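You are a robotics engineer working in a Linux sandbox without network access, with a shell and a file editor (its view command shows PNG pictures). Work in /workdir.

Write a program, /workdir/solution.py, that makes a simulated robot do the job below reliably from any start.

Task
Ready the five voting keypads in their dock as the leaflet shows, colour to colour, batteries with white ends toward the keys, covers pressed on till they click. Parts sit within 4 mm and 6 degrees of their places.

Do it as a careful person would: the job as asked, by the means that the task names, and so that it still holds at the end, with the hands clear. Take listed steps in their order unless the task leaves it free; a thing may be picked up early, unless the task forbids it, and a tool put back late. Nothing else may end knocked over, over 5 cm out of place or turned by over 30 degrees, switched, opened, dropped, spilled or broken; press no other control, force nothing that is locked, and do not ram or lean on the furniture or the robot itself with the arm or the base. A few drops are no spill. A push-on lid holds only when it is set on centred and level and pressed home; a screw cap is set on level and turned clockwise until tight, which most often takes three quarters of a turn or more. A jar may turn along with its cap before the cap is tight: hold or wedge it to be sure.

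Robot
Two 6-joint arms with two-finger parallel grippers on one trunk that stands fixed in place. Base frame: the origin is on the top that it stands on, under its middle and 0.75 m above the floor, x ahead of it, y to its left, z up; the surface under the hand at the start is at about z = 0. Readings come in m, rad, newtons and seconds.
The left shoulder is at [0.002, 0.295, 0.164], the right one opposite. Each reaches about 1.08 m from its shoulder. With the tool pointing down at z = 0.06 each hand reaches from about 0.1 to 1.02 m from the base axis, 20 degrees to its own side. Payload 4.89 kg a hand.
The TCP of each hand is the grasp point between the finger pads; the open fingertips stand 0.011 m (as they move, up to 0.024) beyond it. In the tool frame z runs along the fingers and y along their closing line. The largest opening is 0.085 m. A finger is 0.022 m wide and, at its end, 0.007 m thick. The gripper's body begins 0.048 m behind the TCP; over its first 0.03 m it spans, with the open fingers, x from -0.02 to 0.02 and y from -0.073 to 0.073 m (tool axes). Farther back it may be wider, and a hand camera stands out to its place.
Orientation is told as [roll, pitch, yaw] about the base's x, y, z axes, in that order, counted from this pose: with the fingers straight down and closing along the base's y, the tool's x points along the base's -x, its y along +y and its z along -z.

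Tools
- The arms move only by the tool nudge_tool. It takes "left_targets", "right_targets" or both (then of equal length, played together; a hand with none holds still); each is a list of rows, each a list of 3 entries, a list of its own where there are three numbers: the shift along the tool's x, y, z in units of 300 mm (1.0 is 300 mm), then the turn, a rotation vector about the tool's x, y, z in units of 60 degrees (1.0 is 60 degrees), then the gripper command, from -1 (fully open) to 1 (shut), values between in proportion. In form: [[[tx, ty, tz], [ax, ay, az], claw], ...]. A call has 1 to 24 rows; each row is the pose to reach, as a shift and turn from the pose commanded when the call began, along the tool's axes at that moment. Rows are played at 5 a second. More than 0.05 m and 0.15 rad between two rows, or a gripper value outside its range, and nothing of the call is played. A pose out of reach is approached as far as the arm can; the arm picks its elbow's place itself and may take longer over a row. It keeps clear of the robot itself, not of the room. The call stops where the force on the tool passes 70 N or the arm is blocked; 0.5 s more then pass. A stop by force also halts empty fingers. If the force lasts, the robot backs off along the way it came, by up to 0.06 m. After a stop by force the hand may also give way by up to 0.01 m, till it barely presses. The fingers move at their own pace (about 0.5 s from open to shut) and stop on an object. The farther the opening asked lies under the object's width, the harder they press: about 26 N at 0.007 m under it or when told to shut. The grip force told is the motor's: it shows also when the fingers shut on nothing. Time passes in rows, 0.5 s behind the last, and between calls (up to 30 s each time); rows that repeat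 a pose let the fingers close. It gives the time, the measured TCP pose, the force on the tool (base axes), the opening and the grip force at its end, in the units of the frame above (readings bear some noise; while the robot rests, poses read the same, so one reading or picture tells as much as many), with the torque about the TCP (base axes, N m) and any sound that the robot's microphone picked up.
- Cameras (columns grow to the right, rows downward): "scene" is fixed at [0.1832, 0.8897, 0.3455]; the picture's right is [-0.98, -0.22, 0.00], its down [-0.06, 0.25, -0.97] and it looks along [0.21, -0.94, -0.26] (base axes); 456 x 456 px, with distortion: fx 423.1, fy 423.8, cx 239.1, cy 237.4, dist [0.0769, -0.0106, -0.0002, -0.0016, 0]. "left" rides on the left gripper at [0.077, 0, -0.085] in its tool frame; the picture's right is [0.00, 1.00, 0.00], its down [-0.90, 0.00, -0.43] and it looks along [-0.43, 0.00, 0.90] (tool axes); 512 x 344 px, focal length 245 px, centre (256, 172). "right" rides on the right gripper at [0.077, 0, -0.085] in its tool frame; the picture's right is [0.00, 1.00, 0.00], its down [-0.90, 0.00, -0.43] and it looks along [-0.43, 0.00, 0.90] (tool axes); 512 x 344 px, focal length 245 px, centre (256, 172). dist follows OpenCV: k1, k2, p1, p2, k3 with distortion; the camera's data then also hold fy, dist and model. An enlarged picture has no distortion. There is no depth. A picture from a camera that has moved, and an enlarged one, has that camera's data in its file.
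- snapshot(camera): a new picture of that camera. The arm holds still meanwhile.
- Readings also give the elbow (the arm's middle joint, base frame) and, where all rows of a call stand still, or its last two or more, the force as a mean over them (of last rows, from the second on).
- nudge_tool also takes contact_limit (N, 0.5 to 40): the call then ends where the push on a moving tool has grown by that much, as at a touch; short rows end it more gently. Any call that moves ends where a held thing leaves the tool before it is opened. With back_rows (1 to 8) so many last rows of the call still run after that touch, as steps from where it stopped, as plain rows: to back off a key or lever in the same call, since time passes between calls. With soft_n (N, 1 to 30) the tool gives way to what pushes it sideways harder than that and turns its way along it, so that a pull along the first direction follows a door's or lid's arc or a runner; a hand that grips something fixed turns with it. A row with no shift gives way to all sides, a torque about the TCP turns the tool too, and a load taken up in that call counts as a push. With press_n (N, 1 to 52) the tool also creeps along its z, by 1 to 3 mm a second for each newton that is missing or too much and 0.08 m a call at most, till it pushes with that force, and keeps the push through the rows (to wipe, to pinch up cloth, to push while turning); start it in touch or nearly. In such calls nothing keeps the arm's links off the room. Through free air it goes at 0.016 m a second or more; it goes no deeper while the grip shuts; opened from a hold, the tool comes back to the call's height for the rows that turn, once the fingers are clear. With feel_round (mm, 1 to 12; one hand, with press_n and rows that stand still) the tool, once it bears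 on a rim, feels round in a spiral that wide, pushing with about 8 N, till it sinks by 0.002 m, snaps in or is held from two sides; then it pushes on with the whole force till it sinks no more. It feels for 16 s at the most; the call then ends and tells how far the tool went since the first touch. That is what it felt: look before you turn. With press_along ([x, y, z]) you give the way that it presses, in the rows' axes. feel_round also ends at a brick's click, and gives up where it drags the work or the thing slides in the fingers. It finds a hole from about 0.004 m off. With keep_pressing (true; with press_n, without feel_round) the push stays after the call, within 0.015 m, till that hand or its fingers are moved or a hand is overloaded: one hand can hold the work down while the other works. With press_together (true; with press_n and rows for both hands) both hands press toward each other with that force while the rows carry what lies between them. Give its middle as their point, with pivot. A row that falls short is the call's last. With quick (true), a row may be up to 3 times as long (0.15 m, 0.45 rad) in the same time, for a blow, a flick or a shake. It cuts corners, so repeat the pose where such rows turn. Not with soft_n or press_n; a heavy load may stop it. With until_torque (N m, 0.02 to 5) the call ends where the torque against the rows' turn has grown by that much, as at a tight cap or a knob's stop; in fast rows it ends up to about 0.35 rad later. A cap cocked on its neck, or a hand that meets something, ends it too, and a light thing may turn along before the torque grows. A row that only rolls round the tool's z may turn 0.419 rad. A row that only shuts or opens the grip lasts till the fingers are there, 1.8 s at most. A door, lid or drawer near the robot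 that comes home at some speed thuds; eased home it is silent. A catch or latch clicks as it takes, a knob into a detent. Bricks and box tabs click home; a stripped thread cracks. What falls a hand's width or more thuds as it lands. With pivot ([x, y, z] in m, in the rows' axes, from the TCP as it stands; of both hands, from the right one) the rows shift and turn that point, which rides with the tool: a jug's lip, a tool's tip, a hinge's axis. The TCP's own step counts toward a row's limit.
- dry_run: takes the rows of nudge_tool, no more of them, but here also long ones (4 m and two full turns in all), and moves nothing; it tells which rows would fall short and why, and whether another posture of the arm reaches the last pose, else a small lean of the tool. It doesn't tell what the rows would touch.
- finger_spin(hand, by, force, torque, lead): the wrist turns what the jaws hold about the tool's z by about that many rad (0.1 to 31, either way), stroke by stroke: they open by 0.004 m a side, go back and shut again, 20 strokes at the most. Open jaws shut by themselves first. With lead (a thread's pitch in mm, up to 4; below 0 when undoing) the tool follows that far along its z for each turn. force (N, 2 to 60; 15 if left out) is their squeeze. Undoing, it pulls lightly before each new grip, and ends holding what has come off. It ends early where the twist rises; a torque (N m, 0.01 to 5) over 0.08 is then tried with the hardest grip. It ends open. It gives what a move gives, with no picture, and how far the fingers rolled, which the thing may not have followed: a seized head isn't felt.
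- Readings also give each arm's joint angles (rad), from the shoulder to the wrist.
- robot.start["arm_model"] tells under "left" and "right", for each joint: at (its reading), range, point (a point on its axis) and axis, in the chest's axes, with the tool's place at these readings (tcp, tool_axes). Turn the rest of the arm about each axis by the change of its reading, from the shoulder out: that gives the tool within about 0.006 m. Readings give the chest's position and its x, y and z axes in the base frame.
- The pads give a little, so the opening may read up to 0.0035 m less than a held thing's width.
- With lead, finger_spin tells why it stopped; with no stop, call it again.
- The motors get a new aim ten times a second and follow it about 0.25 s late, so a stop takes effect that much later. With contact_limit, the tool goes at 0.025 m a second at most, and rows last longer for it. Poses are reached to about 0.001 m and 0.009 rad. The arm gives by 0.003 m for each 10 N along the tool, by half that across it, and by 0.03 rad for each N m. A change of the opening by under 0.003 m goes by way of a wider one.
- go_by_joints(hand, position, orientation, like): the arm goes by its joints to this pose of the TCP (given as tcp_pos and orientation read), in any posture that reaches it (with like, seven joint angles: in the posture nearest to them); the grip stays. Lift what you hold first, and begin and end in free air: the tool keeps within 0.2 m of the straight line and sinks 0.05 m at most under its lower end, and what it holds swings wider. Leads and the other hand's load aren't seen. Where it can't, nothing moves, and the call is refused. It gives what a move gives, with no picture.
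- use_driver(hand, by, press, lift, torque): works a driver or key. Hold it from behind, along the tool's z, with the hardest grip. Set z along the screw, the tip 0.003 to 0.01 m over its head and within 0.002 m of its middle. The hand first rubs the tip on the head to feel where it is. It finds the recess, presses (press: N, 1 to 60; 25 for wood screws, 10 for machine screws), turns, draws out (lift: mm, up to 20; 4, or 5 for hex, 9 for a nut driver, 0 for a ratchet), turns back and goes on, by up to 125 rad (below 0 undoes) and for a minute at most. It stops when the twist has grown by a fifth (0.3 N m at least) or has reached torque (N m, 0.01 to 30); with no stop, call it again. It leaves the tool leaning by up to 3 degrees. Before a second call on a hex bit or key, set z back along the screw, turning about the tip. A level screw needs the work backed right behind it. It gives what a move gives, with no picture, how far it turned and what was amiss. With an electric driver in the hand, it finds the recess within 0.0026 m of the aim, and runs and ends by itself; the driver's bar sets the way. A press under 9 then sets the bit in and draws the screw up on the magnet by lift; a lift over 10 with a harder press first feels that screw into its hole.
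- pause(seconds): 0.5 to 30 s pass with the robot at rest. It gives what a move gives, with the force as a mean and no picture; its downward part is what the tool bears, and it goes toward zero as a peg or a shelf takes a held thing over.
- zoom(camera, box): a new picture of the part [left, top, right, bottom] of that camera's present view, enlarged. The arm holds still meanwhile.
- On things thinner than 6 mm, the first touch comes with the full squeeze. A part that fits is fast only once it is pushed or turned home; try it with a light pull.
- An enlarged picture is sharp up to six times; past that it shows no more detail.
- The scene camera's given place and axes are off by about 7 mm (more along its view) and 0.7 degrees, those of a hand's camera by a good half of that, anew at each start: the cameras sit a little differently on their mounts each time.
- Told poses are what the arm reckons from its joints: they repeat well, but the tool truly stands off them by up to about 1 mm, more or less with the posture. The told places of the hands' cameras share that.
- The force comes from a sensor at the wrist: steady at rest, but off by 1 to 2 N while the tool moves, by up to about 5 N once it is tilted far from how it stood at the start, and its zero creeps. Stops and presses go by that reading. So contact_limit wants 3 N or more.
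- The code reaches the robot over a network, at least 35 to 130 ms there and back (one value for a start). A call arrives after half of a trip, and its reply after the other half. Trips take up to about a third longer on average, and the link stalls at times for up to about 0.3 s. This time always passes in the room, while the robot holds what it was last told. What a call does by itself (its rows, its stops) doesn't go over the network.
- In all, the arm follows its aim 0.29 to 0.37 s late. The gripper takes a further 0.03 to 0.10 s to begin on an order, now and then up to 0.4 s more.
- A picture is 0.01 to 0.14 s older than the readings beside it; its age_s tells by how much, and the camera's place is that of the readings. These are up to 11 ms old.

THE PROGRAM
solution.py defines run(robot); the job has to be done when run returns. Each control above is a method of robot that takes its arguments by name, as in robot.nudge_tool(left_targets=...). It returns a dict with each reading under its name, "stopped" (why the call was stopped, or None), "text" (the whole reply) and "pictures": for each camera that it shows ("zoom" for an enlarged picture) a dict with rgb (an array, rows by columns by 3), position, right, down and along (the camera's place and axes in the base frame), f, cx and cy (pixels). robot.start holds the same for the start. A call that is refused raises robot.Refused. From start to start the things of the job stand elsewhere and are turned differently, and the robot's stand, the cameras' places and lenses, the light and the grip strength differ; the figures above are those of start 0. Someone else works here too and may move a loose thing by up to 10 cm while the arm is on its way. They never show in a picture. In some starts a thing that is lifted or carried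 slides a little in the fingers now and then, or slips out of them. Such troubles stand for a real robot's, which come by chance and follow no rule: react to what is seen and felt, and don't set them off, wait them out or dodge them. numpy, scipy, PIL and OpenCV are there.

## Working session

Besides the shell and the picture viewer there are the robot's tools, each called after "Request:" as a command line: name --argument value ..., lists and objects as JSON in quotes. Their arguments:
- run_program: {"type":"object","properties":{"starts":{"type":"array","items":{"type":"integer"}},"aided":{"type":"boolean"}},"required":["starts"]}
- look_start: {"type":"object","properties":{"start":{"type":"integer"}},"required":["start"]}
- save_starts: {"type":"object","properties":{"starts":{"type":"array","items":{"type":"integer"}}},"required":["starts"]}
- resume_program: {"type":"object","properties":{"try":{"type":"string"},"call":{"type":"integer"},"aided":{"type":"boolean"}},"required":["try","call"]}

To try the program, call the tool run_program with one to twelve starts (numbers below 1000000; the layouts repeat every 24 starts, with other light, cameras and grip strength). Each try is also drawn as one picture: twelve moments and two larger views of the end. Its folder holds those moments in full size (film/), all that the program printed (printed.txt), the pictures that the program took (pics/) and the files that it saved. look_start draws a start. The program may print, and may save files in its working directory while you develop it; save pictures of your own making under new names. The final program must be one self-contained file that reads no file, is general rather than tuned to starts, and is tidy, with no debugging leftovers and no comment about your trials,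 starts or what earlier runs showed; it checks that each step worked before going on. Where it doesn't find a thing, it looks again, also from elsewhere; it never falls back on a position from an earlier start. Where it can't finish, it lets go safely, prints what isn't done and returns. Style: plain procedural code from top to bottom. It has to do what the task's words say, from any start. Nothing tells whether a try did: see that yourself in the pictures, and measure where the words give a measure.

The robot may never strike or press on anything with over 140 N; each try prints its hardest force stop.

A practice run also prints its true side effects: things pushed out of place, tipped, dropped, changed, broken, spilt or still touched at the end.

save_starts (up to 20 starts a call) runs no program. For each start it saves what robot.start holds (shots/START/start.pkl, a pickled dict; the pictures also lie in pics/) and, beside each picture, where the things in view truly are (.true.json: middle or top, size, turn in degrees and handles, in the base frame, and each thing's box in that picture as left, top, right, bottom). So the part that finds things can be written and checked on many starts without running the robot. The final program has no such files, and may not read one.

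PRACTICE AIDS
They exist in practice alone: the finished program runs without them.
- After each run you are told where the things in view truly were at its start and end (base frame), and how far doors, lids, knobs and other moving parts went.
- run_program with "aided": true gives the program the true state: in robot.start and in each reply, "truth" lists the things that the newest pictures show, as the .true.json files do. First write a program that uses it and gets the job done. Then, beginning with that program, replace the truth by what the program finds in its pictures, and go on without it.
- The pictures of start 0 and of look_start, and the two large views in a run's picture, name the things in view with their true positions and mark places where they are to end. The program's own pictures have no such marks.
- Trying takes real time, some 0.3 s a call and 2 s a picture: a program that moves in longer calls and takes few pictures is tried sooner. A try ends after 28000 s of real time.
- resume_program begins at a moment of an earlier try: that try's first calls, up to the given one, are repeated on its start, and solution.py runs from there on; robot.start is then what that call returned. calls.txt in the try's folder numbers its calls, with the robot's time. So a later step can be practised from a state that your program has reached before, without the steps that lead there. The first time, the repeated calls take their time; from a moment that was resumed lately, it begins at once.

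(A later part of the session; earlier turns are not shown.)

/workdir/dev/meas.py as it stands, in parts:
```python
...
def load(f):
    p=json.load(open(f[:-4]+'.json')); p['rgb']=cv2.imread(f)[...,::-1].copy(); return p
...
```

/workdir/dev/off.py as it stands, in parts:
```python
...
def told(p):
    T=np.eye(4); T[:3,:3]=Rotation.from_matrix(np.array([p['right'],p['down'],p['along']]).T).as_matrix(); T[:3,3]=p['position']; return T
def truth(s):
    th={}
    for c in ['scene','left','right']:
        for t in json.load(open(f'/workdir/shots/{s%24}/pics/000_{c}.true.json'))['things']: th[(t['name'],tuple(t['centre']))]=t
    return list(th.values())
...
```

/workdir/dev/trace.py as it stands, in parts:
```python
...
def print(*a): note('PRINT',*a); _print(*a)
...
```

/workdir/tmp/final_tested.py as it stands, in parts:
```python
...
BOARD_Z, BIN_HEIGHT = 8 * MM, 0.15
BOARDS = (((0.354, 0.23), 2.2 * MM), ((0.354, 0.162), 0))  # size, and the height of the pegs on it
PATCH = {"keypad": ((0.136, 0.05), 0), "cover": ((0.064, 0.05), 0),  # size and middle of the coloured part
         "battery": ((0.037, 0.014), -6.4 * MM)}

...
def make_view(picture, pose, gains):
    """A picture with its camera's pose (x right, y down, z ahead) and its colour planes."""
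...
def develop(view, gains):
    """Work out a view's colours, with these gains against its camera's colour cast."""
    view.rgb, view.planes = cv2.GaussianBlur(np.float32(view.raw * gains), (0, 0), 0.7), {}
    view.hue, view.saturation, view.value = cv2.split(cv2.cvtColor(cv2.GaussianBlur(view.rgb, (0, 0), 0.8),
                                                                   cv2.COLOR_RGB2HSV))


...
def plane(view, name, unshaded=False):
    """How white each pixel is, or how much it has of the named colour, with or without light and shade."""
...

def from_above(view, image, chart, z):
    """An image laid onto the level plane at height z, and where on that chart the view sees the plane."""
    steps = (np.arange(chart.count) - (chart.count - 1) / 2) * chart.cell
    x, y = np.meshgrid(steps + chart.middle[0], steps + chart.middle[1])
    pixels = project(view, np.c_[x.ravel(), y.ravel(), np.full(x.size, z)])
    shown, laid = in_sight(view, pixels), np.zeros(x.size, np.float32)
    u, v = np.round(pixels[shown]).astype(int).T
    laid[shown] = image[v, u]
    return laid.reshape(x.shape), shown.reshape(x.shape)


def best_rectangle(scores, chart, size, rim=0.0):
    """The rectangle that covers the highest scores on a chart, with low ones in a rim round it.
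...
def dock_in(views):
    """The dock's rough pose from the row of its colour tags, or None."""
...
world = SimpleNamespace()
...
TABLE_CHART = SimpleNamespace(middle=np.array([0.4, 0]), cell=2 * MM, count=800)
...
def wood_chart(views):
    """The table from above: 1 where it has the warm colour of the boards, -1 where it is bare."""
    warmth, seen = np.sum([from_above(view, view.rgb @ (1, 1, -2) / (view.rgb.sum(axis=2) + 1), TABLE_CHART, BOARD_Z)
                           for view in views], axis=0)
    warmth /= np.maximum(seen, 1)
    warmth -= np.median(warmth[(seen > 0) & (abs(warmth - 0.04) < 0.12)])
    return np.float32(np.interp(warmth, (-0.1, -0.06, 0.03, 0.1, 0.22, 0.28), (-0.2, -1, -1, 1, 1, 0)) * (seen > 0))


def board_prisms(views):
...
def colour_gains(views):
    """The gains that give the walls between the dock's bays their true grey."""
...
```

View /workdir/tmp/a.png

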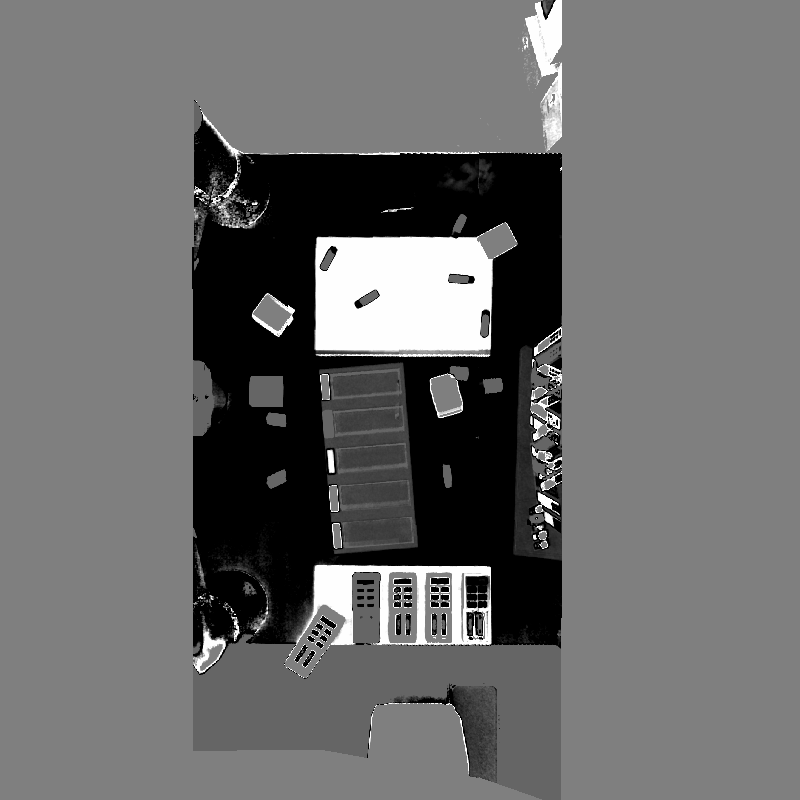

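```bash
cd /workdir && grep -n "TABLE\b" solution.py; sed -n '/^def prism(/,/^def prisms_of/p' solution.py; sed -n '/^def level_gaps/,/^def clearance/p' solution.py; ls cache | wc -l; ls cache | head -5; cat dev/cache.py; ls runs/*/log.pkl | wc -l; df -h . | tail -1
```

```text
643:TABLE = prism(np.eye(4), 2, 2, 0)
694:    return BOARD_Z * (level_gaps(points, np.array(world.boards + [TABLE]))[:-1] < 0).any(axis=0)
1012:    prisms = [TABLE, *MAST, prism(frame((-0.12, 0, 0)), 0.1, 0, 1, 0.03)]
def prism(pose, half_x, half_y, top, radius=0.0, bottom=-1.0):
    """An upright block, widened all round by radius."""
    return [pose[0, 3], pose[1, 3], yaw_of(pose), half_x, half_y, radius, top, bottom]


def outline_of(block):
    """Points round the top of a prism, and round its bottom or where it meets the table."""
    x, y, yaw, half_x, half_y, radius, top, bottom = block
    ways = np.exp(2j * np.pi * (np.arange(24) + 0.5) / 24)
    ring = np.sign(ways.real) * half_x + 1j * np.sign(ways.imag) * half_y + radius * ways
    return carry(level(x, y, 0, yaw), [(point.real, point.imag, z) for point in ring for z in (max(bottom, 0), top)])


TABLE = prism(np.eye(4), 2, 2, 0)
# The mast between the arms: its round foot, its neck, and the head that juts out over the table.
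MAST = [prism(np.eye(4), 0, 0, 0.045, 0.05), prism(np.eye(4), 0.033, 0.022, 0.085, 0.006),
        prism(np.eye(4), 0.066, 0.02, 0.118, 0.006, bottom=0.085)]


def prisms_of(kind, pose):
def level_gaps(points, prisms):
    """The level distance from each prism's wall to each point; below zero inside."""
    x, y, yaw, half_x, half_y, radius = prisms.T[:6, :, None]
    dx, dy = points[:, 0] - x, points[:, 1] - y
    along = abs(dx * np.cos(yaw) + dy * np.sin(yaw)) - half_x
    across = abs(dy * np.cos(yaw) - dx * np.sin(yaw)) - half_y
    return np.hypot(np.maximum(along, 0), np.maximum(across, 0)) + np.minimum(np.maximum(along, across), 0) - radius


def ground_under(points):
    """The height of the table or board under each point."""
    return BOARD_Z * (level_gaps(points, np.array(world.boards + [TABLE]))[:-1] < 0).any(axis=0)


def clearance(pose, balls, prisms):
18
016_start73.pkl
016_start86.pkl
016_start95.pkl
017_start74.pkl
017_start81.pkl
# cache.py RUN... : store the sweep views and the world as at take_stock
exec(open('/workdir/dev/off.py').read()); exec(open('/workdir/dev/rep.py').read())
import os
for d in sys.argv[1:]:
    out='/workdir/cache/'+os.path.basename(d)+'.pkl'
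    if os.path.exists(out): continue
    def hook(G,R):
        def ts(views):
            w=G['world']
            pickle.dump(dict(views=[dict(pic=v.pic,vpose=v.pose,hidden=np.packbits(v.hidden),tool=v.tool,i=v.index) for v in views],boards=w.boards,dock=w.dock,leaflet=w.leaflet,fixtures=w.fixtures,
               arms=[{k:v for k,v in vars(a).items()} for a in w.arms]),open(out,'wb')); raise End()
        G['take_stock']=ts
    replay(d,70,hook)
112
/dev/vda        252G  9.8G   72G  13% /
```

```bash
cd /workdir && cat > dev/board.py <<'EOF'
exec(open('/workdir/dev/off.py').read())
from PIL import Image
import os
def sweeps(run):
    out = []
    for p in sorted(glob.glob(f'{run}/pics/*_zoom.json'), key=lambda p: int(os.path.basename(p).split('_')[0])):
        j = json.load(open(p))
        if abs(j['cy'] / j['f'] - 280.4 / 399.2) < 0.06 and j['position'][2] > 0.44 and abs(j['cx'] - 256) > 120:
            j['rgb'] = np.array(Image.open(p[:-4] + 'png').convert('RGB')); out.append(make_view(j, told(j), 1))
        if len(out) == 12: break
    return out
for run in sys.argv[1:]:
    s = int(run.split('start')[1]); views = sweeps(run)
    if len(views) < 12: print(run, 'few'); continue
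    for half in (views[:6], views[6:]):
        d = dock_in(half); world.dock = d if d is not None else dock_in(views); g = colour_gains(half)
        for v in half: develop(v, g)
    np.savez_compressed(f'tmp/wood/{s}.npz', wood=wood_chart(views).astype(np.float16), dock=world.dock)
EOF
mkdir -p tmp/wood; (OMP_NUM_THREADS=1 timeout 550 python3 dev/board.py runs/034_* runs/033_* runs/026_* &  OMP_NUM_THREADS=1 timeout 550 python3 dev/board.py runs/020_* runs/021_* ; wait); ls tmp/wood | wc -l
cat > dev/board2.py <<'EOF'
exec(open('/workdir/dev/off.py').read())
import os
steps = (np.arange(800) - 399.5) * 0.002; X, Y = np.meshgrid(steps + 0.4, steps)
for f in sorted(glob.glob('tmp/wood/*.npz'), key=lambda p: int(os.path.basename(p)[:-4])):
    s = int(os.path.basename(f)[:-4]); z = np.load(f); dock = z['dock']
    tr = {t['name']: np.array(t['centre'][:2]) for t in truth(s) if 'board' in t['name']}
    line = f'{s:4d}'
    for radius in (9, 0.6):
        wood = np.float32(z['wood']) * (np.hypot(X - dock[0, 3], Y - dock[1, 3]) < radius); line += ' |'
        for (size, _), name in zip(BOARDS + BOARDS[1:], ('battery board', 'keypad board', None)):
            _, mean, pose, outline = best_rectangle(wood, TABLE_CHART, size)
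            err = np.linalg.norm(pose[:2, 3] - tr[name]) * 1000 if name in tr else -1
            line += f' {mean:.2f}' + (f'/{err:4.0f}mm' if name else ' next')
            cv2.fillConvexPoly(wood, outline, -1)
    far = max(np.linalg.norm(c + (a, b) - dock[:2, 3]) for n, c in tr.items() for a in (-.177, .177) for b in (-.115, .115))
    print(line, f'far corner {far:.2f}')
EOF
OMP_NUM_THREADS=1 timeout 400 python3 dev/board2.py
```

```text
60Traceback (most recent call last):
  File "/workdir/dev/board2.py", line 15, in <module>
    far = max(np.linalg.norm(c + (a, b) - dock[:2, 3]) for n, c in tr.items() for a in (-.177, .177) for b in (-.115, .115))
ValueError: max() iterable argument is empty
```

```bash
cd /workdir && python3 - <<'EOF'
import json,glob
for s in (0,6):
    for c in ('scene','left','right'):
        print(s,c,sorted({t['name'] for t in json.load(open(f'shots/{s}/pics/000_{c}.true.json'))['things']}))
EOF
cat > dev/board2.py <<'EOF'
exec(open('/workdir/dev/off.py').read())
import os
steps = (np.arange(800) - 399.5) * 0.002; X, Y = np.meshgrid(steps + 0.4, steps)
for f in sorted(glob.glob('tmp/wood/*.npz'), key=lambda p: int(os.path.basename(p)[:-4])):
    s = int(os.path.basename(f)[:-4]); z = np.load(f); dock = z['dock']
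    line = f'{s:4d}'
    for radius in (9, 0.6):
        wood = np.float32(z['wood']) * (np.hypot(X - dock[0, 3], Y - dock[1, 3]) < radius); line += ' |'
        for (size, _), name in zip(BOARDS + BOARDS[1:], ('battery board', 'keypad board', None)):
            _, mean, pose, outline = best_rectangle(wood, TABLE_CHART, size)
            d = (pose - dock)[:2, 3] * 1000
            line += f' {mean:.2f}' + (f'({d[0]:.0f},{d[1]:.0f})' if name else ' next')
            cv2.fillConvexPoly(wood, outline, -1)
    print(line)
EOF
OMP_NUM_THREADS=1 timeout 500 python3 dev/board2.py
```

```text
0 scene ['battery', 'battery cover', 'keypad dock', 'voting keypad']
0 left ['battery', 'battery cover', 'keypad dock', 'voting keypad']
0 right ['battery', 'battery cover', 'keypad dock', 'voting keypad']
6 scene ['battery', 'battery cover', 'keypad dock', 'voting keypad']
6 left ['battery', 'battery cover', 'keypad dock', 'voting keypad']
6 right ['battery', 'battery cover', 'keypad dock', 'voting keypad']
 122 | 0.90(69,-319) 0.64(65,293) 0.05 next | 0.90(69,-319) 0.64(65,293) 0.02 next
 123 | 0.76(59,-332) 0.57(52,300) 0.05 next | 0.76(59,-332) 0.57(52,300) 0.07 next
 127 | 0.90(68,-345) 0.53(62,279) 0.17 next | 0.90(68,-345) 0.53(62,279) 0.04 next
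 128 | 0.85(70,-329) 0.57(66,291) 0.09 next | 0.85(70,-329) 0.57(66,291) 0.01 next
 130 | 0.93(61,-328) 0.52(57,296) 0.14 next | 0.93(61,-328) 0.52(57,296) 0.05 next
 132 | 0.85(63,-326) 0.54(67,294) 0.09 next | 0.85(63,-326) 0.54(67,294) 0.01 next
 134 | 0.87(137,-347) 0.30(127,285) 0.02 next | 0.87(137,-347) 0.30(127,285) 0.02 next
 135 | 0.88(59,-327) 0.54(65,299) 0.12 next | 0.88(59,-327) 0.54(65,299) 0.08 next
 136 | 0.80(55,-320) 0.49(74,290) 0.01 next | 0.80(55,-320) 0.49(74,290) 0.01 next
 138 | 0.77(62,-328) 0.62(78,303) 0.19 next | 0.77(62,-328) 0.62(78,303) 0.00 next
 139 | 0.87(95,-326) 0.36(91,300) 0.09 next | 0.87(95,-326) 0.36(91,300) 0.09 next
 142 | 0.86(97,-326) 0.53(85,300) 0.03 next | 0.86(97,-326) 0.53(85,300) 0.04 next
 144 | 0.81(-33,-323) 0.36(-53,301) 0.08 next | 0.81(-33,-323) 0.36(-53,301) 0.06 next
 145 | 0.81(68,-324) 0.50(71,287) 0.03 next | 0.81(68,-324) 0.50(71,287) 0.04 next
 148 | 0.92(69,-330) 0.51(65,294) 0.07 next | 0.92(69,-330) 0.51(65,294) 0.03 next
 149 | 0.88(54,-324) 0.57(70,291) 0.03 next | 0.88(54,-324) 0.57(70,291) 0.01 next
 150 | 0.90(61,-321) 0.24(67,295) 0.01 next | 0.90(61,-321) 0.24(67,295) 0.01 next
 153 | 0.89(81,-321) 0.35(35,308) 0.09 next | 0.89(81,-321) 0.35(35,308) 0.07 next
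 155 | 0.86(76,-341) 0.52(79,298) 0.11 next | 0.86(76,-341) 0.52(79,298) 0.10 next
 157 | 0.84(56,-327) 0.64(44,287) 0.12 next | 0.84(56,-327) 0.64(44,287) 0.12 next
 161 | 0.83(74,-325) 0.61(58,299) 0.10 next | 0.83(74,-325) 0.61(58,299) 0.04 next
 164 | 0.83(67,-327) 0.60(67,295) 0.14 next | 0.83(67,-327) 0.60(67,295) 0.13 next
 165 | 0.86(108,-414) 0.36(101,210) 0.11 next | 0.86(108,-414) 0.36(101,210) 0.02 next
 167 | 0.94(15,-317) 0.42(7,313) 0.24 next | 0.94(15,-317) 0.42(7,313) 0.03 next
 193 | 0.73(68,-322) 0.49(75,291) 0.08 next | 0.73(68,-322) 0.49(75,291) 0.00 next
 194 | 0.93(72,-329) 0.67(68,295) 0.04 next | 0.93(72,-329) 0.67(68,295) 0.03 next
 195 | 0.70(59,-323) 0.58(52,301) 0.28 next | 0.70(59,-323) 0.58(52,301) 0.03 next
 196 | 0.93(61,-332) 0.50(67,294) 0.10 next | 0.93(61,-332) 0.50(67,294) 0.07 next
 197 | 0.88(69,-325) 0.56(69,291) 0.13 next | 0.88(69,-325) 0.56(69,291) 0.00 next
 198 | 0.92(65,-327) 0.20(69,295) 0.11 next | 0.92(65,-327) 0.20(69,295) 0.02 next
 199 | 0.89(64,-339) 0.53(62,279) 0.09 next | 0.89(64,-339) 0.53(62,279) 0.02 next
 200 | 0.87(63,-331) 0.56(65,291) 0.02 next | 0.87(63,-331) 0.56(65,291) 0.02 next
 201 | 0.87(80,-316) 0.35(31,308) 0.10 next | 0.87(80,-316) 0.35(31,308) 0.09 next
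 202 | 0.94(70,-324) 0.50(58,294) 0.06 next | 0.94(70,-324) 0.50(58,294) 0.00 next
 203 | 0.86(71,-337) 0.48(79,297) 0.13 next | 0.86(71,-337) 0.48(79,297) 0.12 next
 204 | 0.84(67,-336) 0.55(69,296) 0.20 next | 0.84(67,-336) 0.55(69,296) 0.06 next
 205 | 0.86(58,-339) 0.69(56,289) 0.18 next | 0.86(58,-339) 0.69(56,289) 0.12 next
 206 | 0.86(130,-343) 0.31(122,289) 0.05 next | 0.86(130,-343) 0.31(122,289) 0.05 next
 207 | 0.89(67,-323) 0.55(66,301) 0.06 next | 0.89(67,-323) 0.55(66,301) 0.02 next
 208 | 0.83(71,-327) 0.49(76,291) 0.04 next | 0.83(71,-327) 0.49(76,291) 0.00 next
 209 | 0.82(66,-323) 0.62(60,301) 0.14 next | 0.82(66,-323) 0.62(60,301) 0.03 next
 210 | 0.75(71,-319) 0.61(80,304) 0.03 next | 0.75(71,-319) 0.61(80,304) 0.02 next
 211 | 0.85(94,-320) 0.32(88,300) 0.11 next | 0.85(94,-320) 0.32(88,300) 0.02 next
 212 | 0.86(68,-329) 0.59(68,295) 0.16 next | 0.86(68,-329) 0.59(68,295) 0.02 next
 213 | 0.85(104,-411) 0.41(100,213) 0.09 next | 0.85(104,-411) 0.41(100,213) 0.02 next
 214 | 0.88(87,-327) 0.52(88,303) 0.13 next | 0.88(87,-327) 0.52(88,303) 0.10 next
 215 | 0.92(3,-311) 0.40(7,311) 0.26 next | 0.92(3,-311) 0.40(7,311) 0.03 next
 216 | 0.80(-34,-334) 0.34(-50,296) 0.03 next | 0.80(-34,-334) 0.34(-50,296) 0.00 next
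 217 | 0.83(66,-330) 0.51(74,289) 0.24 next | 0.83(66,-330) 0.51(74,289) 0.01 next
 218 | 0.91(66,-325) 0.64(66,293) 0.03 next | 0.91(66,-325) 0.64(66,293) 0.01 next
 219 | 0.74(71,-328) 0.58(52,300) 0.05 next | 0.74(71,-328) 0.58(52,300) 0.01 next
 220 | 0.94(69,-333) 0.49(67,295) 0.06 next | 0.94(69,-333) 0.49(67,295) 0.00 next
 221 | 0.89(70,-341) 0.55(69,289) 0.09 next | 0.89(70,-341) 0.55(69,289) 0.09 next
 222 | 0.90(69,-328) 0.29(405,-857) 0.24 next | 0.90(69,-328) 0.24(67,296) 0.01 next
 223 | 0.87(60,-349) 0.54(64,279) 0.05 next | 0.87(60,-349) 0.54(64,279) 0.01 next
 224 | 0.84(67,-328) 0.58(63,290) 0.02 next | 0.84(67,-328) 0.58(63,290) 0.01 next
 225 | 0.84(69,-315) 0.36(31,306) 0.22 next | 0.84(69,-315) 0.36(31,306) 0.10 next
 226 | 0.93(63,-339) 0.53(52,292) 0.12 next | 0.93(63,-339) 0.53(52,292) 0.00 next
 227 | 0.87(76,-333) 0.53(80,299) 0.04 next | 0.87(76,-333) 0.53(80,299) 0.04 next
 228 | 0.87(69,-333) 0.55(67,293) 0.06 next | 0.87(69,-333) 0.55(67,293) 0.01 next
```

```bash
cd /workdir && python3 - <<'EOF'
import re
def sub(path, a, b):
    s = open(path).read(); assert s.count(a) == 1, (path, a, s.count(a)); open(path, 'w').write(s.replace(a, b))
sub('src/a_head.py', '''# size, and the height of the pegs on it
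''', '''# size, and the height of the pegs on it
BOARDS_WITHIN = 0.6  # of the dock; cardboard and the floor beyond the table have the colour of wood too
''')
sub('src/c_vision.py', '''def from_above(view, image, chart, z):
    """An image laid onto the level plane at height z, and where on that chart the view sees the plane."""
    steps = (np.arange(chart.count) - (chart.count - 1) / 2) * chart.cell
    x, y = np.meshgrid(steps + chart.middle[0], steps + chart.middle[1])
''', '''def cells_of(chart):
    """The x and the y of each cell of a chart."""
    steps = (np.arange(chart.count) - (chart.count - 1) / 2) * chart.cell
    return np.meshgrid(steps + chart.middle[0], steps + chart.middle[1])


def from_above(view, image, chart, z):
    """An image laid onto the level plane at height z, and where on that chart the view sees the plane."""
    x, y = cells_of(chart)
''')
sub('src/e_survey.py', '''    warmth -= np.median(warmth[(seen > 0) & (abs(warmth - 0.04) < 0.12)])
''', '''    warmth -= np.median(warmth[(seen > 0) & (abs(warmth - 0.04) < 0.12)])
    x, y = cells_of(TABLE_CHART)
    seen *= np.hypot(x - world.dock[0, 3], y - world.dock[1, 3]) < BOARDS_WITHIN
''')
EOF
./mk.sh && python3 dev/names.py; diff tmp/final_tested.py solution.py; awk 'length>120' solution.py | wc -l; cp solution.py tmp/tidy_v6.py; rm -rf src_v6; cp -r src src_v6
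```

```text
undefined []
unused ['run']
36a37
> BOARDS_WITHIN = 0.6  # of the dock; cardboard and the floor beyond the table have the colour of wood too
488a490,495
> def cells_of(chart):
>     """The x and the y of each cell of a chart."""
>     steps = (np.arange(chart.count) - (chart.count - 1) / 2) * chart.cell
>     return np.meshgrid(steps + chart.middle[0], steps + chart.middle[1])
> 
> 
491,492c498
<     steps = (np.arange(chart.count) - (chart.count - 1) / 2) * chart.cell
<     x, y = np.meshgrid(steps + chart.middle[0], steps + chart.middle[1])
---
>     x, y = cells_of(chart)
1075a1082,1083
>     x, y = cells_of(TABLE_CHART)
>     seen *= np.hypot(x - world.dock[0, 3], y - world.dock[1, 3]) < BOARDS_WITHIN
0
```

Request:
run_program --starts '[222]'

```text
start 222: the program ran to its end; ended at 713 s after 453 calls; force stops 0; side effects: none; picture: runs/040_start222/film.png
truly, at the start (base frame, m): keypad dock middle [0.339, 0.118, 0.009], turned -95.0 degrees; voting keypad middle [0.48, 0.415, 0.021], turned -90.0 degrees; voting keypad middle [0.233, 0.484, 0.021], turned -57.0 degrees; voting keypad middle [0.552, 0.415, 0.021], turned -90.0 degrees; voting keypad middle [0.336, 0.415, 0.021], turned -90.0 degrees; voting keypad middle [0.408, 0.415, 0.021], turned -90.0 degrees; battery middle [0.15, 0.166, 0.007], turned 155.0 degrees; battery middle [0.514, -0.052, 0.007], turned -175.0 degrees; battery cover middle [0.145, -0.171, 0.005], turned -145.0 degrees; battery middle [0.498, 0.148, 0.007], turned -98.0 degrees; battery middle [0.524, -0.239, 0.015], turned 4.0 degrees; battery cover middle [0.496, -0.008, 0.005], turned 74.0 degrees; battery middle [0.582, -0.026, 0.007], turned 173.0 degrees; battery middle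 [0.517, -0.344, 0.012], turned 115.0 degrees; battery cover middle [0.393, -0.405, 0.005], turned 175.0 degrees; battery middle [0.259, -0.281, 0.015], turned -63.0 degrees
truly, at the end (base frame, m): keypad dock middle [0.339, 0.118, 0.009], turned -95.0 degrees; voting keypad middle [0.359, 0.265, 0.021], turned -5.0 degrees; voting keypad middle [0.353, 0.191, 0.021], turned -5.0 degrees; voting keypad middle [0.347, 0.118, 0.021], turned -5.0 degrees; voting keypad middle [0.341, 0.044, 0.021], turned -5.0 degrees; voting keypad middle [0.335, -0.03, 0.021], turned -5.0 degrees; battery middle [0.3, -0.036, 0.02], turned -5.0 degrees; battery cover middle [0.325, 0.268, 0.029], turned 175.0 degrees; battery middle [0.32, 0.204, 0.02], turned -5.0 degrees; battery cover middle [0.319, 0.194, 0.029], turned -4.0 degrees; battery middle [0.302, -0.017, 0.02], turned -5.0 degrees; battery cover middle [0.313, 0.12, 0.029], turned -5.0 degrees; battery cover middle [0.307, 0.046, 0.029], turned 175.0 degrees; battery cover middle [0.301, -0.027, 0.029], turned -5.0 degrees; battery board middle [0.408, -0.21, 0.006], turned -90.0 degrees
All five keypads are ready in their dock.
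```

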